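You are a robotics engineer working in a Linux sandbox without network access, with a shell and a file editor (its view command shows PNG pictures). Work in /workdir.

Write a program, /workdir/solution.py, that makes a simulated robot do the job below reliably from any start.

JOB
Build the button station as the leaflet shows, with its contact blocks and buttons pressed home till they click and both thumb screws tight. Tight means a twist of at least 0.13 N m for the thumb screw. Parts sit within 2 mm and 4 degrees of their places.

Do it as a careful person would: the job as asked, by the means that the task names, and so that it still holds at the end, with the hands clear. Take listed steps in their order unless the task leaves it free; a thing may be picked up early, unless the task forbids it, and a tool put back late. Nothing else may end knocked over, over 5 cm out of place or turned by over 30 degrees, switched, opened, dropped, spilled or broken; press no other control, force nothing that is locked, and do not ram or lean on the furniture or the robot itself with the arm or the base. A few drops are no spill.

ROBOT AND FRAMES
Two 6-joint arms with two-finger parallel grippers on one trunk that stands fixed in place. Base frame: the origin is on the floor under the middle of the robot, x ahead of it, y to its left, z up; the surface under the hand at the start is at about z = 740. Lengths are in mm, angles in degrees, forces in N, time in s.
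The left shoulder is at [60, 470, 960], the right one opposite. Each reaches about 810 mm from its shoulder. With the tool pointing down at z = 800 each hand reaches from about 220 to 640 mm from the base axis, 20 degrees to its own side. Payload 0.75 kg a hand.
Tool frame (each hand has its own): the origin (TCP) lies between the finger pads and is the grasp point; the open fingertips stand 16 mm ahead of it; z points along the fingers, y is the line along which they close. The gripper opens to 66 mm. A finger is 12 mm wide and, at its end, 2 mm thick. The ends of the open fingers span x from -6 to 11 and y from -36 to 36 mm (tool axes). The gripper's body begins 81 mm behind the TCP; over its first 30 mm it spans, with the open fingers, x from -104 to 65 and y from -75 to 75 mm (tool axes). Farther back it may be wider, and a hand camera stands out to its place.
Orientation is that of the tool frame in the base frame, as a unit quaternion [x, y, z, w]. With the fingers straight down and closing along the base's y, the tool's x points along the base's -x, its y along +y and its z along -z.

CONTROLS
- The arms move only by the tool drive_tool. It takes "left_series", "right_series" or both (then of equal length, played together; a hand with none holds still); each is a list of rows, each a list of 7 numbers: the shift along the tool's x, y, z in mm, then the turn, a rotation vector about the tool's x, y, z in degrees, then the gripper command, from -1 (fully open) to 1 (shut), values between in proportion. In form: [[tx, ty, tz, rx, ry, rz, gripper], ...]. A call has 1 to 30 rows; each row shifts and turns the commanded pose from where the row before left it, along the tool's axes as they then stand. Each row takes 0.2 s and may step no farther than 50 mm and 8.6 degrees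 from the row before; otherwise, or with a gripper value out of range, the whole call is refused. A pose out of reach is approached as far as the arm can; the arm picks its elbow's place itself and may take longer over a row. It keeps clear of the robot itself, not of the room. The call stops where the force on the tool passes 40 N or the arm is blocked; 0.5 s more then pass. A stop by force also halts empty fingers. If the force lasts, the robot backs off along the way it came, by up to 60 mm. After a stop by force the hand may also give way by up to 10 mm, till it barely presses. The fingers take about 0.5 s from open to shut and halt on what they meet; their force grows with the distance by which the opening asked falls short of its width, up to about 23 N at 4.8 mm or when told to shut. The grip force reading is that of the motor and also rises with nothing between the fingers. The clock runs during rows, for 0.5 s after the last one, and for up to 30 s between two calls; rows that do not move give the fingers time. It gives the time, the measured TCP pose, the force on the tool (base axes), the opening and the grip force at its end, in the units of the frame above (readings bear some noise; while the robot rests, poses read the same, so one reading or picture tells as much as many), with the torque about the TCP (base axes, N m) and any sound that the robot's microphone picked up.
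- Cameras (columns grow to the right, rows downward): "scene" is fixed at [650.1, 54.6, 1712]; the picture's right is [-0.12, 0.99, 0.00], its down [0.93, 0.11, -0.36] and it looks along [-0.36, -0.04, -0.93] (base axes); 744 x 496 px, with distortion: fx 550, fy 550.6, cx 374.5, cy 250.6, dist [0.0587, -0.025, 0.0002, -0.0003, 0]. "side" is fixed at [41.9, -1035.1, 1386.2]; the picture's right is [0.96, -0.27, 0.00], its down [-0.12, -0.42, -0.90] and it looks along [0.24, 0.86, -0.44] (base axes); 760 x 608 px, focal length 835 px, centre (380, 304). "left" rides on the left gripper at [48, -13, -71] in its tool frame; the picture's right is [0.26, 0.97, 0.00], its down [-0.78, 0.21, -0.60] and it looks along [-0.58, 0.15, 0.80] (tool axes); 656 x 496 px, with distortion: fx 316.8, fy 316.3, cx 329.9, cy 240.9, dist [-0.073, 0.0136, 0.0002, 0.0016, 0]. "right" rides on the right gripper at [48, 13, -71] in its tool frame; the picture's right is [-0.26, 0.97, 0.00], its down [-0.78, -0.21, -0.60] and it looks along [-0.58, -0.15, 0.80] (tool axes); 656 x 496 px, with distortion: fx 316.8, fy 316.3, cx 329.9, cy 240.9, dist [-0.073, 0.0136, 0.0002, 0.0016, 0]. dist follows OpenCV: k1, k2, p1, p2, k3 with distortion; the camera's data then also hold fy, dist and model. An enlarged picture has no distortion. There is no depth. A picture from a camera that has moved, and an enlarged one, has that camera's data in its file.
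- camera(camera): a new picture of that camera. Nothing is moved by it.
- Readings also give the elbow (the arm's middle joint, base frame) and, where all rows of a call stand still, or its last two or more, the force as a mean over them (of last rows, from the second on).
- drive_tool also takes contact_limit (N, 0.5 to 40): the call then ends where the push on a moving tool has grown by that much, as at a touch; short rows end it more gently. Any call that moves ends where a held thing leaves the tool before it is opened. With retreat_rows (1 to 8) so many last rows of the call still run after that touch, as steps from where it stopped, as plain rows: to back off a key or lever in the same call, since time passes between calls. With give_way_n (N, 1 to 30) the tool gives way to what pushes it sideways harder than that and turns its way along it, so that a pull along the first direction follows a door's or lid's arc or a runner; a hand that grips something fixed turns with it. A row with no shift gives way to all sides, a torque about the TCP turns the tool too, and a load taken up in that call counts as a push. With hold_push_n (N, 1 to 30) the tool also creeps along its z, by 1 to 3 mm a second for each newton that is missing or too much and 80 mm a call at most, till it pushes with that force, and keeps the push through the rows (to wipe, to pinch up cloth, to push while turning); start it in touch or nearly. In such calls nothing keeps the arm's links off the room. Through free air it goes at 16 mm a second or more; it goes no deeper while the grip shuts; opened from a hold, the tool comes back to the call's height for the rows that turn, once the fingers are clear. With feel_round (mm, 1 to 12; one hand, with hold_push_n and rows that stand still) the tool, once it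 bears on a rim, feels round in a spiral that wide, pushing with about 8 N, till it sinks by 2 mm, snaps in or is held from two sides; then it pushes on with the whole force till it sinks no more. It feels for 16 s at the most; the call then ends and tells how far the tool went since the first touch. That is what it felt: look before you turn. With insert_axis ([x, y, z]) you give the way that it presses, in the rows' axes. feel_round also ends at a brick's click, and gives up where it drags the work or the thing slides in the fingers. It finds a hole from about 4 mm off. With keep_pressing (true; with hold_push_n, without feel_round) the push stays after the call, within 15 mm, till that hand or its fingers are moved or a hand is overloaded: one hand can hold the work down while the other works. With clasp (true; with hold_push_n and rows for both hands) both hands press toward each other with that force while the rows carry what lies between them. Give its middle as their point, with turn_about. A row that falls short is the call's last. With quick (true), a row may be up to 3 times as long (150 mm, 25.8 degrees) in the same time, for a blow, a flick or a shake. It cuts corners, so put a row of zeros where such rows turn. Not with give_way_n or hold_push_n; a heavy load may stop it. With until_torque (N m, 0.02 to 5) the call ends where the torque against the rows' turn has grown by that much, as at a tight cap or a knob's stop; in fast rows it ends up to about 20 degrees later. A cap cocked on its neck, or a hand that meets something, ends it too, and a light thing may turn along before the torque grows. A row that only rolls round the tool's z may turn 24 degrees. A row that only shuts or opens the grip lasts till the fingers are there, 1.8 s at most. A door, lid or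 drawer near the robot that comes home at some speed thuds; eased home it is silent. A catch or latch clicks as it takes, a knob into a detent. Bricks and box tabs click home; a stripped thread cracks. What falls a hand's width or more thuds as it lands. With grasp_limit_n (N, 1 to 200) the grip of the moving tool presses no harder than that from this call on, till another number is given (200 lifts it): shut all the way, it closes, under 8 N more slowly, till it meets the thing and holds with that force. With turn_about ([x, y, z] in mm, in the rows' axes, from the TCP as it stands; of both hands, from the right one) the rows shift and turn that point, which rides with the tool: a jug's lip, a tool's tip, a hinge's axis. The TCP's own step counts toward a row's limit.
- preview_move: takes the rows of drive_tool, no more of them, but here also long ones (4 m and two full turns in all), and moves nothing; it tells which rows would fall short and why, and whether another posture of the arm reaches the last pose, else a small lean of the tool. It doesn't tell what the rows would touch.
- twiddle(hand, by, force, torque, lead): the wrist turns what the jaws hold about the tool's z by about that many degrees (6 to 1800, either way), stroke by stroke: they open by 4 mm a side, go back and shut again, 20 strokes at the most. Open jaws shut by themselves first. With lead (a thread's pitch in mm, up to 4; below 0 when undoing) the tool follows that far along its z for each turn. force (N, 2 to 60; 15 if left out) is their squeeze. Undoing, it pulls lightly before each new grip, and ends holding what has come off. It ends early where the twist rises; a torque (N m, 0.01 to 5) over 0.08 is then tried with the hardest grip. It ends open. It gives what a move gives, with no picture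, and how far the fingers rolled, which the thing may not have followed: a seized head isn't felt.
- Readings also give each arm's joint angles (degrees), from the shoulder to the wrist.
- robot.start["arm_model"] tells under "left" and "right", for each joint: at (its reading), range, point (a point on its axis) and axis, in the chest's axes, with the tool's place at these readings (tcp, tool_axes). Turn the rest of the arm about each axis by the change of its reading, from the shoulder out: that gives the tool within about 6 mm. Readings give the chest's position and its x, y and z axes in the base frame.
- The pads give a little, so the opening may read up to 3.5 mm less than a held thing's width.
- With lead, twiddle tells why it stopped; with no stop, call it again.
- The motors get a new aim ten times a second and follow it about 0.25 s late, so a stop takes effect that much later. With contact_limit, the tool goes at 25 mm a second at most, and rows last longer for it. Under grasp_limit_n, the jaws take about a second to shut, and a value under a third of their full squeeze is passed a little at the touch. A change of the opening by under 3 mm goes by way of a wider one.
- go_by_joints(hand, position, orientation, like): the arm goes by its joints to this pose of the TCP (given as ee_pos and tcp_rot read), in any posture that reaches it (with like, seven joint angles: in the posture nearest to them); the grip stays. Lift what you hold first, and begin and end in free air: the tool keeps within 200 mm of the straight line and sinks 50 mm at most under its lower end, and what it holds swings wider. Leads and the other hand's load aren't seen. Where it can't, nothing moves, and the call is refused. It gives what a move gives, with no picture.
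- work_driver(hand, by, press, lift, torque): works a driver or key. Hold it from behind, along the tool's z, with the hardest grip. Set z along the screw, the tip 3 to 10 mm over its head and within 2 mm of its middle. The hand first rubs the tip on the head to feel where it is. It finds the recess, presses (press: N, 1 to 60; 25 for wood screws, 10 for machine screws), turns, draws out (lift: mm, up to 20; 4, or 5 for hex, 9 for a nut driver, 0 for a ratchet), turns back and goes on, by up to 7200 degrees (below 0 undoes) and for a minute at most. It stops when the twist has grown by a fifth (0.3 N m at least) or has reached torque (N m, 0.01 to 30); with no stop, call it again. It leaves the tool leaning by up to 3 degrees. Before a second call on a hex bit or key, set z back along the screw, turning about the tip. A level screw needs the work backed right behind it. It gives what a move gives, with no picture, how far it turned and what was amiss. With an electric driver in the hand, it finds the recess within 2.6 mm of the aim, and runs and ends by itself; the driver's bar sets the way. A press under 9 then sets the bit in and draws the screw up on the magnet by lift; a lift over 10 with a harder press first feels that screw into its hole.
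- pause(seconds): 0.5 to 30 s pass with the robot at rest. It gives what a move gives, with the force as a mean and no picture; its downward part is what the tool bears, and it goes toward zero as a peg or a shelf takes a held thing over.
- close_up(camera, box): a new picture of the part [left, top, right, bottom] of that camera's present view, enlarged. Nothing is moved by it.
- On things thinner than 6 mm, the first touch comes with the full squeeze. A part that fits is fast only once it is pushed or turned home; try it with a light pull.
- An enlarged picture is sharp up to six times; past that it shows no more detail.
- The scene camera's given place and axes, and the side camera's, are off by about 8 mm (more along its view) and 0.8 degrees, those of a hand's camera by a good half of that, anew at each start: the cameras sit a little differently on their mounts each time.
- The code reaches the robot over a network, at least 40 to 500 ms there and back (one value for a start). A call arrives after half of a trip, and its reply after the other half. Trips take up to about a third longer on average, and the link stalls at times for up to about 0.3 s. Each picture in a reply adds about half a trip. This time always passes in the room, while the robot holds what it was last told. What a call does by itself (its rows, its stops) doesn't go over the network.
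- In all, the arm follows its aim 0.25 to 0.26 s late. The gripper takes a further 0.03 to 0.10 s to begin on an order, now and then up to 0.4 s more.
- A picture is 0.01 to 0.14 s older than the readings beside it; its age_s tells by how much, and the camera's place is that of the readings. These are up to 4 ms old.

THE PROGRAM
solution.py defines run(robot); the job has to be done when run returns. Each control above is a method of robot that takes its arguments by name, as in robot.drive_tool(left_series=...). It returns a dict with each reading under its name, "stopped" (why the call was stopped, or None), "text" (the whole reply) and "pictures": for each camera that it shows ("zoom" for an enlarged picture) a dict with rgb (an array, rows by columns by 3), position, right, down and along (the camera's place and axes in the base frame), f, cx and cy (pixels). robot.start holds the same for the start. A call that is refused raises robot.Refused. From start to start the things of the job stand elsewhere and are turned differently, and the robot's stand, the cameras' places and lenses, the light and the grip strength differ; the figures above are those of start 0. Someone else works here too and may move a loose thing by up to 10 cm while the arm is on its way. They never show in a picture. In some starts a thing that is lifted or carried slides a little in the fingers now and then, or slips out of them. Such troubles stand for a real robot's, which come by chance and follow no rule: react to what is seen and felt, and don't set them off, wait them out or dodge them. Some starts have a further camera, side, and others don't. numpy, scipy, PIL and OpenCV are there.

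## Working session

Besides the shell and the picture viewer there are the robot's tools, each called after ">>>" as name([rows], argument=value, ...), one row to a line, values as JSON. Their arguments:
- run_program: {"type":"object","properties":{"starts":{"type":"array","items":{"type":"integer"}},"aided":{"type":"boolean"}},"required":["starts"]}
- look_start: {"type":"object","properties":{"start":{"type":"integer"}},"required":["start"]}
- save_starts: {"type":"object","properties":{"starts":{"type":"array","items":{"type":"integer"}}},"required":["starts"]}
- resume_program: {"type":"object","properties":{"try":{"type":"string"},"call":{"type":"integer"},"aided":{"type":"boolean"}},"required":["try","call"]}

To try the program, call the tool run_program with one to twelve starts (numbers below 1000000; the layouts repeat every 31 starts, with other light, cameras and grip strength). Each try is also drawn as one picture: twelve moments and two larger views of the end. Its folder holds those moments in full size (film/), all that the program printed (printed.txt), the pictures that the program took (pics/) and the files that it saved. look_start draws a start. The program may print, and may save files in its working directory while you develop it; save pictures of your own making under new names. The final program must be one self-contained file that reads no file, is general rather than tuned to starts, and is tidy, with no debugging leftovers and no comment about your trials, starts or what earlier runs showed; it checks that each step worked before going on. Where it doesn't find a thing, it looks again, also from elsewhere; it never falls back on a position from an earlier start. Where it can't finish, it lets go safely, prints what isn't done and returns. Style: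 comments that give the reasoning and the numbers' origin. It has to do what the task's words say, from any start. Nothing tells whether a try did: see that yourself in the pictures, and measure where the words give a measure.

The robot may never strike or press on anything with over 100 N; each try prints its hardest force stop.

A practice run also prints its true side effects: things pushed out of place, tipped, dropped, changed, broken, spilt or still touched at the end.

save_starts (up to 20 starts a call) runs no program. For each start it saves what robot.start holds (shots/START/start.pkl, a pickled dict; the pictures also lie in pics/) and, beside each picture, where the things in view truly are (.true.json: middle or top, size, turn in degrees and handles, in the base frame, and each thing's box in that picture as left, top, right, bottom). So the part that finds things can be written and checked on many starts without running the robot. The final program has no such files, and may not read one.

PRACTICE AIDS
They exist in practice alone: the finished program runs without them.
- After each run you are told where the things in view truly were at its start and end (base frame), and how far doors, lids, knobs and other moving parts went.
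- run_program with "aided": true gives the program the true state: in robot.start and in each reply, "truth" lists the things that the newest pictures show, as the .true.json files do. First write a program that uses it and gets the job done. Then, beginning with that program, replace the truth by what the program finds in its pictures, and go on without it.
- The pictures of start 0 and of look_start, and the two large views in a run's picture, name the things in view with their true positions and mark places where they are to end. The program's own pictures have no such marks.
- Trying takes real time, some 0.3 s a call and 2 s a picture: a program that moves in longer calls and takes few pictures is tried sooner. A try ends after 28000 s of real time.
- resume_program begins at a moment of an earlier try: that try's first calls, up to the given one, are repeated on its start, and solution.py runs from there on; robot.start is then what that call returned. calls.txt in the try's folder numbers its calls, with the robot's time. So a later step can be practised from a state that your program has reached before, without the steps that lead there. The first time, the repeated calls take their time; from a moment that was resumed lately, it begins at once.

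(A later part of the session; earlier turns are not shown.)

```bash
cd /workdir; cat src/b_mesh.py src/c_kit.py src/d_vision.py
```

```text
# ----------------------------------------------------------------------------------------------
# Shapes: meshes of four-sided faces, which serve to predict what a camera sees
# ----------------------------------------------------------------------------------------------

# How each material looks on an upward face, with the table's grey scaled to 0.75.
PAINT = {
    "table": (0.75, 0.75, 0.75), "mat": (0.41, 0.51, 0.59), "wood": (0.72, 0.60, 0.44),
    "rim": (0.72, 0.74, 0.76), "inside": (0.53, 0.54, 0.55), "brass": (0.60, 0.46, 0.18),
    "cover": (0.92, 0.91, 0.90), "yellow": (0.90, 0.76, 0.18), "hole": (0.25, 0.27, 0.29),
    "black": (0.17, 0.17, 0.18), "steel": (0.70, 0.70, 0.73), "finger": (0.15, 0.15, 0.16),
    "white": (0.90, 0.89, 0.89), "green": (0.24, 0.62, 0.31), "blue": (0.22, 0.36, 0.72),
    "red": (0.78, 0.20, 0.18), "paper": (0.90, 0.89, 0.88),
}
MATERIALS = list(PAINT)
COLOURS = np.array(list(PAINT.values()))


class Mesh:
    """A surface through rings of equally many points; paints[k] covers ring k to ring k + 1."""

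    def __init__(self, rings, paints):
        rings = np.asarray(rings, float)
        count, n = rings.shape[:2]
        self.points = rings.reshape(-1, 3)
        band, i = np.divmod(np.arange((count - 1) * n), n)
        j = (i + 1) % n
        self.faces = np.stack([band * n + i, band * n + j, band * n + n + j, band * n + n + i], 1)
        c = self.points[self.faces]
        self.normals = unit(np.cross(c[:, 2] - c[:, 0], c[:, 3] - c[:, 1]))
        self.paint = np.array([MATERIALS.index(p) for p in paints])[band]
        face = np.arange(len(band))
        # An edge is (point, point, face, face); on an open border both faces are the same.
        edges = np.vstack([
            np.stack([*self.faces.T[[0, 1]], face, np.where(band > 0, face - n, face)], 1),
            np.stack([*self.faces.T[[3, 2]], face, face], 1)[-n:],
            np.stack([*self.faces.T[[1, 2]], face, band * n + j], 1)])
        self.edges = edges[norm(self.points[edges[:, 0]] - self.points[edges[:, 1]], axis=1) > 1e-6]
        a, b = self.edges[:, 2], self.edges[:, 3]
        self.sharp = ((a == b) | (self.paint[a] != self.paint[b])
                      | ((self.normals[a] * self.normals[b]).sum(1) < 0.6))
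        self.centre = (self.points.min(0) + self.points.max(0)) / 2
        self.radius = norm(self.points - self.centre, axis=1).max()


def lathe(profile, at=(0, 0, 0), n=24, axes=np.eye(3)):
    """A turned shape. The profile's (radius, z, paint) run outward below and inward on top."""
    a = np.arange(n) * 2 * np.pi / n
    # The corners lie a little outside the circle, so that the sides straddle it.
    circle = np.stack([np.cos(a), np.sin(a), 0 * a], 1) * 2 / (1 + np.cos(np.pi / n))
    return Mesh([(circle * r + z * Z) @ axes.T + at for r, z, _ in profile],
                [p[2] for p in profile[:-1]])


def slab(profile, at=(0, 0, 0), n=1):
    """The same for rectangles: (half x, half y, corner radius, z, paint), n points a corner."""
    a = np.radians(np.add.outer([0, 90, 180, 270], np.linspace(0, 90, n))).ravel()
    signs = np.repeat([[1, 1], [-1, 1], [-1, -1], [1, -1]], n, axis=0)
    arc = np.stack([np.cos(a), np.sin(a)], 1)
    return Mesh([np.c_[signs * [hx - r, hy - r] + r * arc, np.full(4 * n, z)] + at
                 for hx, hy, r, z, _ in profile], [p[4] for p in profile[:-1]])


def box(hx, hy, z0, z1, paint, at=(0, 0, 0)):
    return slab([(0, 0, 0, z0, paint), (hx, hy, 0, z0, paint), (hx, hy, 0, z1, paint),
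                 (0, 0, 0, z1, paint)], at)


def cast(items, rays):
    """What each ray from the camera meets first: depth, item number, paint and normal.

    items are (meshes, pose in the camera's frame); rays have z = 1.
    """
    depth = np.full(len(rays), np.inf)
    owner, paint = np.full(len(rays), -1), np.zeros(len(rays), int)
    normal = np.zeros((len(rays), 3))
    ways = unit(rays)
    for k, (meshes, T) in enumerate(items):
        for m in meshes:
            c = apply(T, m.centre)
            gap = c @ c - m.radius ** 2
            near = np.arange(len(rays)) if gap < 0 else np.flatnonzero(ways @ c > np.sqrt(gap))
            if not len(near):
                continue
            corners, normals = apply(T, m.points)[m.faces], m.normals @ T[:3, :3].T
            offsets = (corners[:, 0] * normals).sum(1)
            front = np.flatnonzero(offsets < -1e-6)
            if not len(front):
                continue
            corners, own = corners[front].astype(np.float32), rays[near].astype(np.float32)
            # A ray meets a face if it lies inside the four planes through the eye and its sides.
            walls = np.cross(corners, np.roll(corners, -1, 1) - corners)
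            inside = own @ walls[:, 0].T <= 0
            for side in (1, 2, 3):
                inside &= own @ walls[:, side].T <= 0
            i, f = np.nonzero(inside)
            i, f = near[i], front[f]
            d = offsets[f] / np.minimum((rays[i] * normals[f]).sum(1), -1e-9)
            order = np.argsort(-d)
            order = order[d[order] < depth[i[order]]]
            i, f = i[order], f[order]
            depth[i], owner[i], paint[i], normal[i] = d[order], k, m.paint[f], normals[f]
    return depth, owner, paint, normal


# ----------------------------------------------------------------------------------------------
# The kit and the hand. Sizes were measured on enlarged pictures.
# ----------------------------------------------------------------------------------------------

# The board's frame has the base frame's axes and lies on the floor under the middle of the board.
TABLE_Z, BOARD_Z = 740.0, 748.6
BOARD_HALF = np.array([140.0, 320.0])
TABLE_EDGE = -210.0
POSTS = [np.array([100.0, y, BOARD_Z]) for y in (-170.0, 170.0)]
STATION = np.array([-60.0, 0.0, BOARD_Z])

# The station's frame lies in the middle of the base's underside, with y toward the cable gland.
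# The leaflet's order from the gland on is white, green, blue, and red in the yellow ring.
SLOT_Y = {"red": -63.0, "blue": -21.0, "green": 21.0, "white": 63.0}
SCREW_Y = (-101.0, 101.0)
FLOOR, POCKET_TOP, LEDGE, RIM, COVER_TOP = 3.0, 9.7, 16.0, 22.0, 52.0

BOARD = [slab([(*BOARD_HALF, 0, TABLE_Z, "wood"), (*BOARD_HALF, 0, 748.1, "wood"),
               (134.2, 314.2, 0, 748.1, "mat"), (134.2, 314.2, 0, BOARD_Z, "mat"),
               (0, 0, 0, BOARD_Z, "mat")])]
BOARD += [lathe([(16, 0, "wood"), (16, 3, "wood"), (9, 3, "wood"), (9, 46, "wood"),
                 (3.5, 46, "hole"), (0, 46, "hole")], post) for post in POSTS]
BOARD += [box(hx, hy, 0, 6.9, "wood", STATION + [sx * x, sy * y, 0])
          for hx, hy, x, y in ((4.9, 18.3, 34.8, 108.5), (7.8, 4.9, 22.1, 121.9))
          for sx in (1, -1) for sy in (1, -1)]

BASE = [slab([(29, 116, 5, 0, "rim"), (29, 116, 5, LEDGE, "rim"), (25.5, 112.5, 3, LEDGE, "rim"),
              (25.5, 112.5, 3, RIM, "rim"), (22.4, 109.4, 2, RIM, "inside"),
              (22.4, 109.4, 2, FLOOR, "inside"), (0, 0, 0, FLOOR, "inside")], n=4),
        lathe([(7.5, 0, "black"), (7.5, 13, "black"), (4, 18, "black"), (0, 18, "black")],
              [0, 116, 9], 12, rot(-90 * X))]
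BASE += [slab([(20.4, 12.4, 0, FLOOR, "inside"), (20.4, 12.4, 0, POCKET_TOP, "inside"),
               (17.1, 9.1, 0, POCKET_TOP, "inside"), (17.1, 9.1, 0, FLOOR, "inside")], y * Y)
         for y in SLOT_Y.values()]
BASE += [lathe([(6.9, FLOOR, "brass"), (6.9, 21.6, "brass"), (0, 21.6, "brass")], y * Y)
         for y in SCREW_Y]

# The leaflet's frame lies in the middle of its foot; it leans back by 30 degrees. The four
# largest red dots printed on it serve to find it.
LEAFLET = [Mesh([[[153 * s, y, 265 * s] for s in np.linspace(0, 1, 28)] + [[196, y, 0]]
                 for y in (-210, 210)], ["paper"])]
LEAFLET_DOTS = np.array([[34, -165, 60], [51, -9, 90], [43, 129, 75], [103, 29, 181]])


def block_meshes(colour):
    return [slab([(0, 0, 0, 0, "black"), (17, 8.9, 0, 0, "black"), (17, 8.9, 0, 11.7, colour),
                  (17, 8.9, 0, 27.5, colour), (0, 0, 0, 27.5, colour)]),
            box(3.9, 2.9, 27.5, 30.5, colour),
            *(lathe([(3.07, 28.1, "steel"), (0, 28.1, "steel")], x * X, 12) for x in (-11.1, 11.1))]


def button_meshes(colour):
    return [lathe([(0, 0, "black"), (9.8, 0, "black"), (10.8, 1.5, "black"), (10.8, 14, "steel"),
                   (14.4, 14, "steel"), (14.4, 23, "steel"), (11.7, 23, colour),
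                   (11.7, 28.2, colour), (9.7, 28.7, colour), (0, 29, colour)])]


def mushroom_meshes(colour):
    return [lathe([(0, 0, "black"), (9.7, 0, "black"), (10.7, 1.5, "black"), (10.7, 14, "black"),
                   (14.3, 14, "black"), (14.3, 22, colour), (17.8, 22, colour), (17.8, 31.9, colour),
                   (12, 35.2, colour), (0, 37, colour)])]


def screw_meshes(colour):
    return [lathe([(0, 0, "steel"), (1.4, 0, "steel"), (2.2, 1, "steel"), (2.2, 42, "steel")], n=8),
            lathe([(0, 42, colour), (5.8, 42, colour), (5.8, 46, colour), (9.75, 46, colour),
                   (9.75, 57.8, colour), (0, 57.8, colour)], n=16)]


def cover_meshes(colour):
    def disc(radius, y, paint, z=35.7):
        return lathe([(radius, z, paint), (0, z, paint)], y * Y)
    return ([slab([(29, 116, 5, 0.6, colour), (29, 116, 5, 34.1, colour),
                   (27.5, 114.5, 3.5, 35.6, colour), (0, 0, 0, 35.6, colour)], n=4),
             disc(20.45, SLOT_Y["red"], "yellow", 35.65)]
            + [disc(10.9, y, "hole") for y in SLOT_Y.values()] + [disc(2.75, y, "hole") for y in SCREW_Y])


class Kind:
    """A sort of part. Its frame lies in the middle of its underside, as it sits in the station.

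    centre: the point by which it is looked for.
    rests: how it can lie, as (rotation vector, the yaw after which it looks the same again).
    spins: the turns about its own z that leave it as it is.
    """

    def __init__(self, make, colours, centre, rests, spins):
        self.meshes = {colour: make(colour) for colour in colours}
        self.shape = self.meshes[colours[0]]
        self.points = np.vstack([m.points for m in self.shape])
        self.centre, self.rests = np.array(centre, float), rests
        self.radius = norm(self.points - self.centre, axis=1).max()
        self.spins = np.array([turn(Z * a) for a in spins])
        self.round = len(spins) > 2

    def resting(self, R, xy, z):
        """The pose with this rotation that has its centre over xy and its lowest point at z."""
        return pose(R, [*(xy - (R @ self.centre)[:2]), z - (self.points @ R[2]).min()])

    def likest(self, T, other):
        """Of the poses that look the same as T, the one turned least from another."""
        if self.round:
            return pose(align(other[:3, 2], T[:3, 2]) @ other[:3, :3], T[:3, 3])
        return max(T @ self.spins, key=lambda S: S[:3, 0] @ other[:3, 0])


EVERY_WAY = range(0, 360, 15)
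BLOCK = Kind(block_meshes, list(SLOT_Y), 15 * Z,
             [(0 * X, 180), (90 * X, 360), (90 * Y, 360), (180 * X, 180)], (0, 180))
BUTTON = Kind(button_meshes, ["blue", "green", "white"], 18 * Z,
              [(0 * Y, 1), (74 * Y, 360), (180 * Y, 1)], EVERY_WAY)
MUSHROOM = Kind(mushroom_meshes, ["red"], 22 * Z, [(0 * Y, 1), (71 * Y, 360), (163 * Y, 360)], EVERY_WAY)
SCREW = Kind(screw_meshes, ["black"], 52 * Z, [(90 * Y, 360), (80 * Y, 360), (180 * Y, 1)], EVERY_WAY)
COVER = Kind(cover_meshes, ["cover"], [0, SLOT_Y["red"], 35], [(0 * X, 360)], (0,))


def finger_meshes(sign):
    """A finger's wedge, and the part behind it. Its tip touches the plane y = 0."""
    def loft(*sections):
        rings = [np.array([(x1, y0, z), (x1, y1, z), (x0, y1, z), (x0, y0, z)])[::sign] * [1, sign, 1]
                 for z, x0, x1, y0, y1 in sections]
        return [Mesh(rings + [np.tile(rings[-1].mean(0), (4, 1))], ["finger"] * len(rings))]
    return (loft((-35, -20, 18.3, 5.1, 24.5), (16, -1.8, 8.2, 0, 1.8)),
            loft((-80, -34, 30, 6, 33), (-54, -34, 34, 6, 33), (-40, -22.5, 20.5, 5.2, 27.5),
                 (-33.5, -20.2, 18.7, 4.6, 24.5)))


FINGERS = {sign: finger_meshes(sign) for sign in (1, -1)}
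# Where each hand's camera is said to sit, in its tool frame.
MOUNT = {side: pose(Rotation.from_matrix([[-0.2567 * s, -0.7753, -0.5771], [0.9665, -0.206 * s, -0.1531 * s],
                                          [0, -0.597, 0.8022]]).as_matrix(), [47.9, 12.75 * s, -71.4])
         for side, s in SIDE.items()}


# ----------------------------------------------------------------------------------------------
# Pictures, and fitting the shapes' edges to them
# ----------------------------------------------------------------------------------------------

class Picture:
    """A picture without distortion, its colours scaled by the camera's gain."""

    def __init__(self, data, gain=None):
        self.f, self.c = float(data["f"]), np.array([data["cx"], data["cy"]]) - 0.5
        self.told = pose(np.column_stack([data["right"], data["down"], data["along"]]),
                         data["position"])
        self.told[:3, :3] = Rotation.from_matrix(self.told[:3, :3]).as_matrix()
        self.pose = self.told
        rgb = np.asarray(data["rgb"], np.float32) / 255
        self.size = np.array(rgb.shape[1::-1])
        self.valid = np.ones(rgb.shape[:2], np.uint8)
        if "dist" in data:
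            K = np.array([[self.f, 0, self.c[0]], [0, self.f, self.c[1]], [0, 0, 1]])
            lens = K * [[1, 1, 1], [1, data.get("fy", self.f) / self.f, 1], [1, 1, 1]]
            maps = cv2.initUndistortRectifyMap(lens, np.asarray(data["dist"], float), None, K,
                                               tuple(self.size.tolist()), cv2.CV_32FC1)
            rgb = cv2.remap(rgb, *maps, cv2.INTER_CUBIC, borderMode=cv2.BORDER_REPLICATE)
            self.valid = cv2.remap(self.valid, *maps, cv2.INTER_NEAREST)
        self.raw = np.maximum(rgb, 0)
        self.set_gain(np.ones(3) if gain is None else gain)

    def set_gain(self, gain):
        self.gain = gain
        self.rgb = cv2.GaussianBlur(self.raw / gain.astype(np.float32), (0, 0), 0.7)

    def project(self, points):
        return points[..., :2] / np.maximum(points[..., 2:], 1.0) * self.f + self.c

    def pixel(self, points):
        return self.project(apply(inv(self.pose), points))

    def rays(self, uv):
        return np.concatenate([(uv - self.c) / self.f, np.ones_like(uv[..., :1])], -1)

    def contains(self, uv, margin=3):
        return np.all((uv > margin) & (uv < self.size - 1 - margin), -1)

    def at(self, uv, image=None):
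        """Colours at pixel positions (rows by columns by 2)."""
        return cv2.remap(self.rgb if image is None else image, uv.astype(np.float32), None,
                         cv2.INTER_LINEAR, borderMode=cv2.BORDER_REPLICATE)

    def look(self, paint, normal):
        """The colour to expect: the light comes from above, so sides are darker than tops."""
        shade = 0.65 + 0.35 * np.maximum(normal @ self.pose[2, :3], -0.4)
        return np.minimum(COLOURS[paint] * shade[..., None], 1 / self.gain)

    def draw(self, items, uv):
        """For a grid of pixels: the number of the item seen there, its paint and its normal."""
        _, owner, paint, normal = cast(items, self.rays(uv.reshape(-1, 2)))
        normal[owner < 0] = self.pose[2, :3]
        return owner.reshape(uv.shape[:2]), paint.reshape(uv.shape[:2]), normal.reshape(*uv.shape[:2], 3)

    def grid(self, step):
        return np.stack(np.meshgrid(*(np.arange(step / 2, n - 1, step) for n in self.size)), -1)

    def on_level(self, uv, z):
        """Where the rays through these pixels meet the height z; far off if they never do."""
        ways = self.rays(uv) @ self.pose[:3, :3].T
        return self.pose[:3, 3] + ways * (z - self.pose[2, 3]) / np.minimum(ways[..., 2:], -0.02)


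def mismatch(seen, expected):
    """How unlike two colours are, in squared standard deviations.

    Shade changes brightness by a third or so, but hardly the shares of red, green and blue.
    """
    seen, expected = seen + 0.06, expected + 0.06
    a, b = seen.sum(-1, keepdims=True), expected.sum(-1, keepdims=True)
    return ((seen / a - expected / b) ** 2).sum(-1) / 0.05 ** 2 + np.log(a / b)[..., 0] ** 2 / 0.33 ** 2


class Edges:
    """Points on the visible edges of some items, with the colours expected on either side."""

    def __init__(self, picture, items, used, spacing):
        owners, local, ways = [], [], []
        for k in used:
            meshes, T = items[k]
            eye = inv(T)[:3, 3]
            for m in meshes:
                facing = ((eye - m.points[m.faces[:, 0]]) * m.normals).sum(1) > 0
                a, b = facing[m.edges[:, 2]], facing[m.edges[:, 3]]
                e = m.edges[(a != b) | (a & m.sharp)]
                p, way = m.points[e[:, 0]], m.points[e[:, 1]] - m.points[e[:, 0]]
                ends = apply(T, np.stack([p, p + way]))
                reach = np.maximum(ends[..., 2].mean(0), 60)
                length = norm(np.cross(unit(ends.mean(0)), ends[1] - ends[0]), axis=1)
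                # Spread the points evenly along the edges laid end to end.
                run = np.r_[0, np.cumsum(length * picture.f / reach)]
                s = np.arange(spacing / 2, run[-1], spacing)
                i = np.searchsorted(run, s) - 1
                local.append(p[i] + way[i] * ((s - run[i]) / np.diff(run)[i])[:, None])
                ways.append(unit(way[i]))
                owners.append(np.full(len(i), k))
        self.owner, self.local = np.concatenate(owners), np.vstack(local)
        points = self.points(items)
        uv = picture.project(points)
        way = unit(picture.project(self.points(items, np.vstack(ways) * 0.1)) - uv)
        keep = np.flatnonzero(picture.contains(uv, 5) & (points[:, 2] > 15))
        uv, z, across = uv[keep], points[keep, 2], way[keep, ::-1] * [1, -1]
        probes = np.vstack([uv - 1.8 * across, uv + 1.8 * across])
        depth, owner, paint, normal = cast(items, picture.rays(probes))
        normal[owner < 0] = picture.pose[2, :3]
        sides = picture.look(paint, normal).reshape(2, -1, 3)
        depth, owner = depth.reshape(2, -1), owner.reshape(2, -1)
        # An edge is hidden if something else is nearer on one side, or its own item on both.
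        nearer = depth < z - 1.5 - 4 * z / picture.f
        hidden = nearer.all(0) | (nearer & (owner != self.owner[keep])).any(0)
        step = sides[1] - sides[0]
        good = ~hidden & (norm(step, axis=1) > 0.12)
        # Which of two faces of one paint is the lighter depends on shadows.
        self.either = ((paint[:len(z)] == paint[len(z):]) & (owner[0] == owner[1]))[good]
        self.owner, self.local = self.owner[keep][good], self.local[keep][good]
        self.across, self.sides, self.step = across[good], sides[:, good], step[good]
        self.picture, self.depth = picture, z[good]

    def points(self, items, offset=0):
        T = np.array([item[1] for item in items])[self.owner]
        return np.einsum("nij,nj->ni", T[:, :3, :3], self.local + offset) + T[:, :3, 3]

    def pixels(self, items):
        return self.picture.project(self.points(items))

    def match(self, uv, reach):
        """Search across each edge for the step in colour; gives its offset and a weight."""
        s = np.arange(-reach - 4, reach + 5)
        line = uv[:, None] + s[:, None] * self.across[:, None]
        beside = self.across[:, None, ::-1] * [1.5, -1.5]
        colour = sum(self.picture.at(line + k * beside) for k in (-1, 0, 1)) / 3
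        slope = np.einsum("nsc,nc->ns", colour[:, 2:] - colour[:, :-2], unit(self.step))
        slope = np.where(self.either[:, None], np.maximum(slope, -0.7 * slope), slope)
        before, here, after = slope[:, 2:-4], slope[:, 3:-3], slope[:, 4:-2]
        # The hand's shadow may dim both sides alike, to less than half.
        a, b = colour[:, 1:-7], colour[:, 7:-1]
        dim = np.clip((a + b).sum(-1) / self.sides.sum((0, 2))[:, None], 0.45, 1)[..., None]
        unlike = mismatch(a, dim * self.sides[0][:, None]) + mismatch(b, dim * self.sides[1][:, None])
        strength = np.clip(here / (0.2 * dim[..., 0] * norm(self.step, axis=1)[:, None] + 0.015), 0, 1)
        quality = strength ** 2 / (1 + (unlike / 7) ** 2) * ((here >= before) & (here > after))
        quality *= self.picture.contains(line[:, 4:-4])
        merit = quality * np.sqrt(np.abs(here)) * np.exp(-(s[4:-4] / reach) ** 2)
        i, best = np.arange(len(uv)), merit.argmax(1)
        a, b, c = before[i, best], here[i, best], after[i, best]
        return s[4:-4][best] + 0.5 * (c - a) / np.maximum(2 * b - a - c, 1e-6), quality[i, best]


class Fit:
    """Finds n numbers x so that the items of place(x) line up with the pictures.

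    place(x) gives for each picture a list of (meshes, pose in the camera's frame). The first
    `used` of them are fitted and the others only hide them or lie behind. x is scaled so that 1 is
    what each number may well be off by; that keeps what a picture cannot tell near its guess.
    """

    def __init__(self, pictures, place, n, used=1, spacing=7):
        self.pictures, self.place, self.used, self.spacing = pictures, place, used, spacing
        self.x = np.zeros(n)
        self.support, self.count, self.information = 0.0, 0, np.eye(n)

    def edges(self, spacing):
        return [Edges(p, items, range(self.used), spacing)
                for p, items in zip(self.pictures, self.place(self.x))]

    def linear(self, edges):
        """Where the edge points show, and how they move with x."""
        def pixels(x):
            return np.vstack([e.pixels(items) for e, items in zip(edges, self.place(x))])
        uv = pixels(self.x)
        return uv, np.stack([pixels(self.x + 0.01 * d) - uv for d in np.eye(len(self.x))], 2) * 100

    def search(self, rounds=5, tries=600):
        """For a poor guess: try many x on blurred gradients, narrowing round the best ones."""
        rng = np.random.default_rng(0)
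        picture, spread = self.pictures[0], np.eye(len(self.x))
        for _ in range(rounds):
            e = self.edges(self.spacing * 2)[0]
            if len(e.owner) < 8:
                break
            uv, J = self.linear([e])
            pick = rng.permutation(len(uv))[:220]
            steps = rng.multivariate_normal(0 * self.x, spread, tries)
            moves = np.einsum("nik,tk->tni", J[pick], steps)
            blur = float(np.clip(0.25 * moves.std(), 1.0, 6.0))
            soft = cv2.GaussianBlur(picture.rgb, (0, 0), blur)
            spots = uv[pick] + moves
            a, b = (picture.at(spots + k * 1.3 * blur * e.across[pick], soft) for k in (-1, 1))
            agree = np.clip(((b - a) * e.step[pick]).sum(-1) / (e.step[pick] ** 2).sum(-1), -0.1, 0.5)
            unlike = mismatch(a, e.sides[0, pick]) + mismatch(b, e.sides[1, pick])
            score = (agree / (1 + unlike / 10) * picture.contains(spots)).mean(1)
            score *= np.exp(-0.01 * ((self.x + steps) ** 2).sum(1))
            best = steps[np.argsort(-score)[:tries // 25]]
            self.x = self.x + best[:5].mean(0)
            spread = np.cov(best.T) + 0.1 * spread
        return self

    def refine(self, reaches=(10, 5, 3)):
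        """Robust least squares on the edges found within a shrinking reach (pixels)."""
        for reach in reaches:
            edges = [e for e in self.edges(self.spacing)]
            self.count = sum(len(e.owner) for e in edges)
            if self.count < 6:
                self.support = 0.0
                break
            uv, J = self.linear(edges)
            parts = np.split(uv, np.cumsum([len(e.owner) for e in edges])[:-1])
            found = [e.match(p, reach) for e, p in zip(edges, parts) if len(p)]
            offset, quality = (np.concatenate(v) for v in zip(*found))
            A = np.einsum("ni,nik->nk", np.vstack([e.across for e in edges]), J)
            # An edge is good to half a pixel, and the shapes to a fifth of a millimetre.
            sigma = np.concatenate([np.hypot(0.5, 0.2 * e.picture.f / e.depth) for e in edges])
            step = 0 * self.x
            for width in np.geomspace(reach, 1.5, 6):
                miss = offset - A @ step
                weight = quality / (1 + (miss / np.maximum(width, 1.5 * sigma)) ** 2) ** 2
                # Neighbouring points err alike, so each counts for a quarter only.
                W = A.T * (0.25 * weight / sigma ** 2)
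                self.information = W @ A + np.eye(len(step))
                step = np.linalg.solve(self.information, W @ offset - self.x)
            self.x = self.x + step
            self.support = float(weight.mean())
            self.detail = edges, uv + J @ step, offset - A @ step, weight
        return self
```

```bash
cd /workdir; cat src/e_world.py src/f_find.py
```

```text
# ----------------------------------------------------------------------------------------------
# What is known of the room: where the board, the cameras and the hands truly are, and the parts
# ----------------------------------------------------------------------------------------------

class Part:
    def __init__(self, name, kind, colour):
        self.name, self.kind, self.colour = name, kind, colour
        self.meshes = kind.meshes[colour]
        self.pose = None        # where it lies loose, if that is known
        self.seat = None        # its pose in the station's frame, once it is there

    @property
    def centre(self):
        return apply(self.pose, self.kind.centre)


class World:
    """The arms' readings are off by a fixed angle at each joint, the cameras sit askew and the
    board lies loose. All of that is one state x with covariance P, which every picture of the
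    board narrows, as in a Kalman filter."""

    BOARD, BASE, SCENE = slice(0, 3), slice(3, 6), slice(6, 12)
    JOINTS = {"left": slice(12, 18), "right": slice(24, 30)}
    MOUNT = {"left": slice(18, 24), "right": slice(30, 36)}
    # Standard deviations at the start. The base has under a millimetre of play in its cleats.
    ARM_DOUBT = [1.0, 0.35, 0.35, 2.4, 1.5, 2.6, 3.8, 3.8, 3.8, 0.35, 0.35, 0.35]
    DOUBT = np.r_[15, 15, 1.5, 0.4, 0.4, 0.2, 6, 6, 6, 0.6, 0.6, 0.6, ARM_DOUBT, ARM_DOUBT]
    JITTER = np.array([0.25, 0.25, 0.25, 0.06, 0.06, 0.06])     # of a hand's camera, each picture

    def __init__(self, robot):
        self.robot, self.gains, self.gaps = robot, {}, {}
        self.x, self.P = np.zeros(36), np.diag(self.DOUBT ** 2)
        self.leaflet = self.table_edge = None
        self.blocks = [Part(f"{c} contact block", BLOCK, c) for c in SLOT_Y]
        self.cover = Part("cover", COVER, "cover")
        self.screws = [Part(f"{n} thumb screw", SCREW, "black") for n in ("first", "second")]
        self.buttons = [Part(f"{c} button", MUSHROOM if c == "red" else BUTTON, c) for c in SLOT_Y]
        self.parts = [*self.blocks, self.cover, *self.screws, *self.buttons]

    def board(self, x=None):
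        v = (self.x if x is None else x)[self.BOARD]
        return pose(rot(Z * v[2]), [v[0], v[1], 0])

    def station(self, x=None):
        v = (self.x if x is None else x)[self.BASE]
        return self.board(x) @ pose(rot(Z * v[2]), STATION + [v[0], v[1], 0])

    def mount(self, side, x=None):
        return MOUNT[side] @ twist((self.x if x is None else x)[self.MOUNT[side]])

    def camera(self, picture, x):
        side = picture.camera
        if side == "scene":
            return nudge(picture.told, x[self.SCENE])
        return forward(side, picture.q + x[self.JOINTS[side]]) @ self.mount(side, x)

    def level(self, xy):
        """The height of the board or the table there."""
        local = apply(inv(self.board()), [*xy[:2], 0])
        return BOARD_Z if np.all(np.abs(local[:2]) < BOARD_HALF) else TABLE_Z

    def fixed(self, x=None):
        """The board, the base and what is built into it, as (meshes, pose)."""
        S = self.station(x)
        return ([(BOARD, self.board(x)), (BASE, S)]
                + [(p.meshes, S @ p.seat) for p in self.parts if p.seat is not None])

    def loose(self, but=None):
        return ([(p.meshes, p.pose) for p in self.parts if p.pose is not None and p is not but]
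                + [(LEAFLET, T) for T in [self.leaflet] if T is not None])

    def fingers(self, picture, x=None):
        """Both wedges and then their rear parts, in the frame of the camera that rides with them."""
        if picture.camera == "scene":
            return []
        T = inv(self.mount(picture.camera, x))
        return [(FINGERS[s][k], T @ shift(Y * s * picture.gap / 2)) for k in (0, 1) for s in (1, -1)]

    def backdrop(self, picture, things):
        C = inv(picture.pose)
        return self.fingers(picture) + [(meshes, C @ T) for meshes, T in things]

    def shoot(self, camera, box=None):
        reply = (self.robot.camera(camera=camera) if box is None
                 else self.robot.close_up(camera=camera, box=[int(v) for v in box]))
        return self.develop(camera, reply["pictures"][camera if box is None else "zoom"])

    def develop(self, camera, data):
        picture = Picture(data, self.gains.get(camera))
        picture.camera = camera
        if camera in SIDE:
            picture.q = inverse(camera, picture.told @ inv(MOUNT[camera]))
            picture.gap = self.gaps[camera]
        picture.pose = self.camera(picture, self.x)
        return picture

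    def balance(self, picture):
        """Take the camera's brightness and colour cast from the blue mat."""
        uv = picture.grid(9)
        _, paint, _ = picture.draw(self.backdrop(picture, self.fixed()), uv)
        seen = picture.at(uv, picture.raw)[paint == MATERIALS.index("mat")]
        seen = seen[(seen[:, 2] > 1.15 * seen[:, 0]) & (seen[:, 2] > 0.2)]
        if len(seen) > 60:
            self.gains[picture.camera] = np.median(seen, 0) / PAINT["mat"]
            picture.set_gain(self.gains[picture.camera])

    def loosen(self, part, doubt):
        self.P[part, part] += np.diag(np.square(doubt))

    def learn(self, picture, search=False, fingers=False, held=None):
        """Fit the state to the edges of the fixed things, or of the fingers. True if they fit."""
        jitter = self.JITTER * (0.1 if picture.camera == "scene" else 1)
        if picture.camera in SIDE and not fingers:
            # The joints' errors change a little with posture and load.
            self.loosen(self.JOINTS[picture.camera], np.full(6, 0.03))
        L = np.linalg.cholesky(self.P)
        others = self.loose()

        def place(z):
            x = self.x + L @ z[:36]
            C = inv(self.camera(picture, x) @ twist(z[36:] * jitter))
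            own = self.fingers(picture, x) + ([held] if held else [])
            room = [(meshes, C @ T) for meshes, T in self.fixed(x) + others]
            return [own + room if fingers else room + own]

        fit = Fit([picture], place, 42, 2 if fingers else len(self.fixed()), spacing=8)
        (fit.search() if search else fit).refine((12, 8, 5, 3) if search else (7, 4, 3))
        good = fit.support > 0.3 and fit.count > (60 if fingers else 130) and fit.x @ fit.x < 40
        self.last_fit = fit
        if good:
            self.x = self.x + L @ fit.x[:36]
            self.P = L @ inv(fit.information)[:36, :36] @ L.T + 1e-8 * np.eye(36)
            picture.pose = self.camera(picture, self.x) @ twist(fit.x[36:] * jitter)
        return good

    def find_board(self, picture):
        """The mat is the one large blue patch on the grey table."""
        step = 5
        x, y = np.meshgrid(np.arange(190, 800, step), np.arange(-700, 700, step))
        uv = picture.pixel(np.stack([x, y, 0 * x + BOARD_Z], -1))
        seen, inside = picture.at(uv, picture.raw) + 0.03, picture.contains(uv)
        blue = np.log(seen[..., 2] / seen[..., 0])
        blue = np.clip(blue - np.percentile(blue[inside], 35), 0, 0.25) - 0.125
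        share = cv2.blur(blue * inside, tuple((2 * BOARD_HALF / step).astype(int).tolist()),
                         borderType=cv2.BORDER_CONSTANT)
        self.x[self.BOARD] = x.flat[share.argmax()], y.flat[share.argmax()], 0
        self.loosen(self.BOARD, self.DOUBT[self.BOARD])
        self.balance(picture)
        return self.learn(picture, search=True)

    def find_leaflet(self, picture):
        """Slide and turn the leaflet behind the board till its red dots fall on red."""
        red = np.maximum(picture.rgb[..., 0] - picture.rgb[..., 1:].max(-1) - 0.08, 0)
        scale = picture.f / (picture.pose[2, 3] - TABLE_Z)
        best = np.r_[self.x[0] + 205, self.x[1], 0]
        for reach, blur in (([45, 180, 14], 7), ([8, 9, 2.5], 3)):
            tries = best + reach * np.stack(np.meshgrid(
                *(np.linspace(-1, 1, n) for n in (15, 55, 15))), -1).reshape(225, 55, 3)
            a = np.radians(tries[..., 2])
            soft = cv2.GaussianBlur(red, (0, 0), blur * scale)
            score = sum(np.sqrt(picture.at(picture.pixel(np.stack(
                [tries[..., 0] + u * np.cos(a) - v * np.sin(a), tries[..., 1] + u * np.sin(a) + v * np.cos(a),
                 0 * a + TABLE_Z + w], -1)), soft)) for u, v, w in LEAFLET_DOTS)
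            best = tries.reshape(-1, 3)[score.argmax()]
        self.leaflet = pose(rot(Z * best[2]), [best[0], best[1], TABLE_Z])


# ----------------------------------------------------------------------------------------------
# Finding parts: draw each way a part can lie, and keep what explains the picture best
# ----------------------------------------------------------------------------------------------

def tint_and_shade(seen, expected):
    """The squared difference in tint, and the logarithm of the ratio of brightness."""
    seen, expected = seen + 0.06, expected + 0.06
    a, b = seen.sum(-1, keepdims=True), expected.sum(-1, keepdims=True)
    return ((seen / a - expected / b) ** 2).sum(-1), np.log(a / b)[..., 0]


class Patch:
    """The pixels of a grid, and how badly the known things explain each of them."""

    def __init__(self, world, picture, uv, things):
        self.picture, self.uv = picture, uv
        self.items = world.backdrop(picture, things)
        owner, self.paint, normal = picture.draw(self.items, uv)
        self.seen = picture.at(uv)
        # Nothing shows behind a finger or the leaflet, and the table's edge ends the search.
        ground = picture.on_level(uv, TABLE_Z + 10)
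        self.free = (picture.contains(uv, 1) & ((owner < 0) | (owner >= len(world.fingers(picture))))
                     & (self.paint != MATERIALS.index("paper")))
        self.on_table = ground[..., 0] > world.table_edge
        tint, shade = tint_and_shade(self.seen, picture.look(self.paint, normal))
        # Table and mat are each as bright as their lighter half is hereabouts.
        plain = np.zeros_like(self.free)
        for name in ("table", "mat"):
            mine = (self.paint == MATERIALS.index(name)) & self.free & self.on_table
            if (mine & (tint < 0.05 ** 2)).sum() > 40:
                shade[mine] -= np.percentile(shade[mine & (tint < 0.05 ** 2)], 60)
            plain |= mine
        self.plain, self.tint, self.shade = plain, tint, shade
        lit = (shade / np.where(plain, 0.09, 0.22)) ** 2
        shadow = np.where(shade < 0, 2.5 + (np.minimum(shade + 0.5, 0) / 0.15) ** 2, 99)
        self.cost = np.minimum(tint / np.where(plain, 0.025, 0.05) ** 2 + np.minimum(lit, shadow), 10)
        self.cost = np.where(self.on_table, self.cost, np.minimum(self.cost, 3))
        self.maps = {}

    def gain(self, paint, top):
        """For each pixel: how much better this paint explains it than the known things do."""
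        if (paint, top) not in self.maps:
            name = MATERIALS[paint]
            expected = np.minimum(COLOURS[paint] * (1.0 if top else 0.7), 1 / self.picture.gain)
            tint, shade = tint_and_shade(self.seen, expected)
            # Metal mirrors anything; coloured plastic fades in highlights.
            spread = 0.45 if name == "steel" else 0.17 if name in ("white", "cover") and top else 0.3
            fade = 0.04 if np.ptp(COLOURS[paint]) < 0.1 else 0.075
            cost = tint / fade ** 2 + (shade / spread) ** 2 + 2 * np.log(spread / 0.12)
            self.maps[paint, top] = ((self.cost - np.minimum(cost, 10)) * self.free).astype(np.float32)
        return self.maps[paint, top]

    def layers(self, meshes, T):
        """The part alone as masks, one for each paint on its tops and on its sides."""
        owner, paint, normal = self.picture.draw([(meshes, inv(self.picture.pose) @ T)], self.uv)
        label = np.where(owner == 0, 2 * paint + (normal @ self.picture.pose[2, :3] > 0.5), -1)
        return {divmod(int(k), 2): label == k for k in np.unique(label) if k >= 0}


class Sighting:
    """A part of some kind and colour at a pose, fitted to one picture."""

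    def __init__(self, patch, kind, colour, T):
        self.patch, self.kind, self.colour, self.pose = patch, kind, colour, T
        self.score = self.support = 0.0

    @property
    def centre(self):
        return apply(self.pose, self.kind.centre)

    @property
    def plain(self):
        """Stains, lettering and shadows may have a part's colour, but not its edges."""
        return self.score > 25 and self.support > 0.24

    def refine(self, lift=0.3, tilt=0.5):
        """Fit the edges, with that much doubt about height and tilt, and weigh the evidence."""
        patch, kind, meshes = self.patch, self.kind, self.kind.meshes[self.colour]
        picture, start = patch.picture, self.pose @ shift(kind.centre)
        C, doubt = inv(picture.pose), np.array([2.5, 2.5, lift, tilt, tilt, 7])
        scale = picture.f / norm(start[:3, 3] - picture.pose[:3, 3])

        def moved(x):
            return nudge(start, x * doubt) @ shift(-kind.centre)

        fit = Fit([picture], lambda x: [[(meshes, C @ moved(x))] + patch.items], 6,
                  spacing=max(3, 2 * scale))
        if kind is COVER and tilt < 2:
            fit.search(3, 200)
        fit.refine([max(3, int(mm * scale)) for mm in ((4, 4, 2, 1) if tilt > 2 else (3, 1.5, 1))])
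        found = Sighting(patch, kind, self.colour, moved(fit.x))
        area = sum(patch.gain(*key)[mask].sum() for key, mask in patch.layers(meshes, found.pose).items())
        step = norm(patch.uv[0, 1] - patch.uv[0, 0]) / scale
        found.support, found.fit = fit.support, fit
        found.area = area * step ** 2
        found.edge = (fit.support - 0.25) * fit.count * fit.spacing / scale
        found.score = found.area / 40 + found.edge - fit.x @ fit.x / 2
        # A fit that is free to tilt always gains a little, so it has to gain clearly.
        found.score -= (6 + 0.12 * abs(found.edge)) * (tilt > 2)
        return found


def patch_round(world, picture, point, half, things):
    scale = picture.f / norm(point - picture.pose[:3, 3])
    s = np.linspace(-half, half, 91) * scale
    return Patch(world, picture, picture.pixel(point) + np.stack(np.meshgrid(s, s), -1), things)


def placings(world, kind, uv, picture, height=None):
    """The ways in which a part seen at this pixel may lie."""
    spot = picture.on_level(uv, BOARD_Z + 12)
    local = apply(inv(world.board()), spot)[:2]
    inset = BOARD_HALF - np.abs(local)
    levels = [z for z, may in ((BOARD_Z, inset.min() > -12), (TABLE_Z, inset.min() < 8)) if may]
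    turns = [rot(Z * yaw) @ rot(v) for v, period in kind.rests
             for yaw in range(0, period, 10 if kind in (SCREW, COVER) else 20)]
    ways = [(R, z) for R in turns for z in levels]
    if kind is BLOCK and -28 < inset.min() < 5:
        # A block may stand on the table with one end up on the board's edge.
        outward = np.eye(3)[inset.argmin()] * np.sign(local[inset.argmin()])
        ways += [(rot(np.cross(Z, outward) * 21) @ R, TABLE_Z) for R in turns[:27]]
    for R, z in ways:
        height = apply(kind.resting(R, spot[:2], z), kind.centre)[2]
        yield kind.resting(R, picture.on_level(uv, height)[:2], z)


def identify(world, picture, point, kinds, things, reach=14, expected=None):
    """Sightings of these kinds within reach (mm) of a point, the best first.

    expected: a colour and a pose that are worth trying in any case.
    """
    half = max(kind.radius for kind in kinds) + reach + 3
    patch, uv = patch_round(world, picture, point, half, things), picture.pixel(point)
    n, step = int(np.ceil(reach / half * 45)), patch.uv[0, 1, 0] - patch.uv[0, 0, 0]
    guesses = []
    for kind in kinds:
        stand_in = MATERIALS.index(next(iter(kind.meshes)))
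        for T in placings(world, kind, uv, picture):
            layers = patch.layers(kind.shape, T)
            if not layers:
                continue
            u, v, w, h = cv2.boundingRect(np.any(list(layers.values()), 0)[n:-n, n:-n].astype(np.uint8))
            masks = {key: m[n + v:n + v + h, n + u:n + u + w].astype(np.float32) for key, m in layers.items()}

            def slide(paint, top, mask):
                return cv2.matchTemplate(patch.gain(paint, top)[v:v + h + 2 * n, u:u + w + 2 * n],
                                         mask, cv2.TM_CCORR)

            shared = sum(slide(*key, m) for key, m in masks.items() if key[0] != stand_in)
            for colour in kind.meshes:
                total = shared + sum(slide(MATERIALS.index(colour), key[1], m)
                                     for key, m in masks.items() if key[0] == stand_in)
                _, best, _, at = cv2.minMaxLoc(total)
                centre = apply(T, kind.centre)
                moved = picture.on_level(uv + (np.array(at) - n) * step, centre[2]) - centre
                guesses.append((best * (half / 45) ** 2, kind, colour, shift(moved) @ T))
    guesses.sort(key=lambda g: -g[0])
    # Only the best few unlike guesses are worth fitting.
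    found = []
    for area, kind, colour, T in guesses:
        if len(found) == 8 or area < 0.6 * guesses[0][0] - 500:
            break
        alike = [f for f in found if (f.kind, f.colour) == (kind, colour)]
        if len(alike) < 4 and all(norm(f.pose[:3, 2] - T[:3, 2]) > 0.3 or abs(f.pose[2, 3] - T[2, 3]) > 5
                                  or not kind.round and abs(f.pose[:3, 0] @ T[:3, 0]) < 0.85 for f in alike):
            found.append(Sighting(patch, kind, colour, T))
    if expected:
        found.append(Sighting(patch, kinds[0], *expected))
    found = sorted((f.refine() for f in found), key=lambda f: -f.score)
    found += [f.refine(2.5, 7) for f in found[:2] if f.kind is not COVER]
    return sorted(found, key=lambda f: -f.score)


def seeds(world, picture, things):
    """Points at which something shows that the known things do not explain, the plainest first."""
    scale = picture.f / norm(picture.on_level(picture.size / 2, TABLE_Z) - picture.pose[:3, 3])
    uv = picture.grid(max(2.0, 2.2 * scale))
    patch = Patch(world, picture, uv, things)
    # The light changes across a whole picture, so here brightness counts against the surroundings.
    around = cv2.medianBlur(np.clip(patch.shade * 100 + 128, 0, 255).astype(np.uint8), 31) / 100 - 1.28
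    shade = patch.shade - np.where(patch.plain, around, 0)
    odd = np.minimum(patch.tint / 0.04 ** 2 + (shade / np.where(shade > 0, 0.1, 0.25)) ** 2, 8)
    odd = np.where(patch.plain, odd, np.maximum(patch.cost - 4, 0)) * patch.free * patch.on_table
    # Opening takes out lines and lettering, which are thinner than any part.
    odd = cv2.morphologyEx(odd.astype(np.float32), cv2.MORPH_OPEN, np.ones((3, 3), np.uint8))
    odd = cv2.GaussianBlur(odd, (0, 0), 3)
    peaks = (odd == cv2.dilate(odd, np.ones((11, 11), np.uint8))) & (odd > 1.5)
    return picture.on_level(uv[peaks][np.argsort(-odd[peaks])], BOARD_Z + 12)


def find_cover(world, picture, things):
    """The cover is known by its yellow ring; wood and brass are far less yellow."""
    spot = picture.on_level(picture.size / 2, TABLE_Z)
    uv = picture.grid(max(2.0, 3 * picture.f / norm(spot - picture.pose[:3, 3])))
    patch = Patch(world, picture, uv, things)
    yellow = (patch.seen[..., :2].min(-1) - patch.seen[..., 2] > 0.35) & patch.free & patch.on_table
    yellow = cv2.GaussianBlur(yellow.astype(np.float32), (0, 0), 5)
    if yellow.max() < 0.1:
        return []
    at = uv.reshape(-1, 2)[yellow.argmax()]
    return identify(world, picture, picture.on_level(at, BOARD_Z + 35), [COVER], things, 9)


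def share_out(world, pictures, parts):
    """Search the pictures for these parts, and give each the place that suits it best.

    An upturned button hides its colour, and gets the one that is left over.
    """
    things, places = world.fixed() + world.loose(), []
    kinds = list({part.kind: None for part in parts if part.kind is not COVER})
    for picture in pictures if parts else []:
        if world.cover in parts:
            places.append(find_cover(world, picture, things))
        for point in seeds(world, picture, things) if kinds else []:
            known = [k for k, found in enumerate(places) if found and norm((found[0].centre - point)[:2]) < 22]
            margin = 22 * picture.f / norm(point - picture.pose[:3, 3])
            if any(places[k][0].support > 0.5 for k in known) or not picture.contains(picture.pixel(point), margin):
                continue
            found = [f for f in identify(world, picture, point, kinds, things) if f.plain]
            same = [f for f in places if f and found and norm((f[0].centre - found[0].centre)[:2]) < 16]
            if same:
                same[0][:] = sorted(same[0] + found, key=lambda f: -f.score)
            else:
                places.append(found)
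    best = [[next((f for f in found if f.plain and (f.kind, f.colour) == (p.kind, p.colour)), None)
             for p in parts] for found in places]
    scores = np.reshape([[f.score if f else 0 for f in row] for row in best], (len(places), len(parts)))
    for i, j in zip(*linear_sum_assignment(-scores)):
        if best[i][j]:
            parts[j].pose = best[i][j].pose
```

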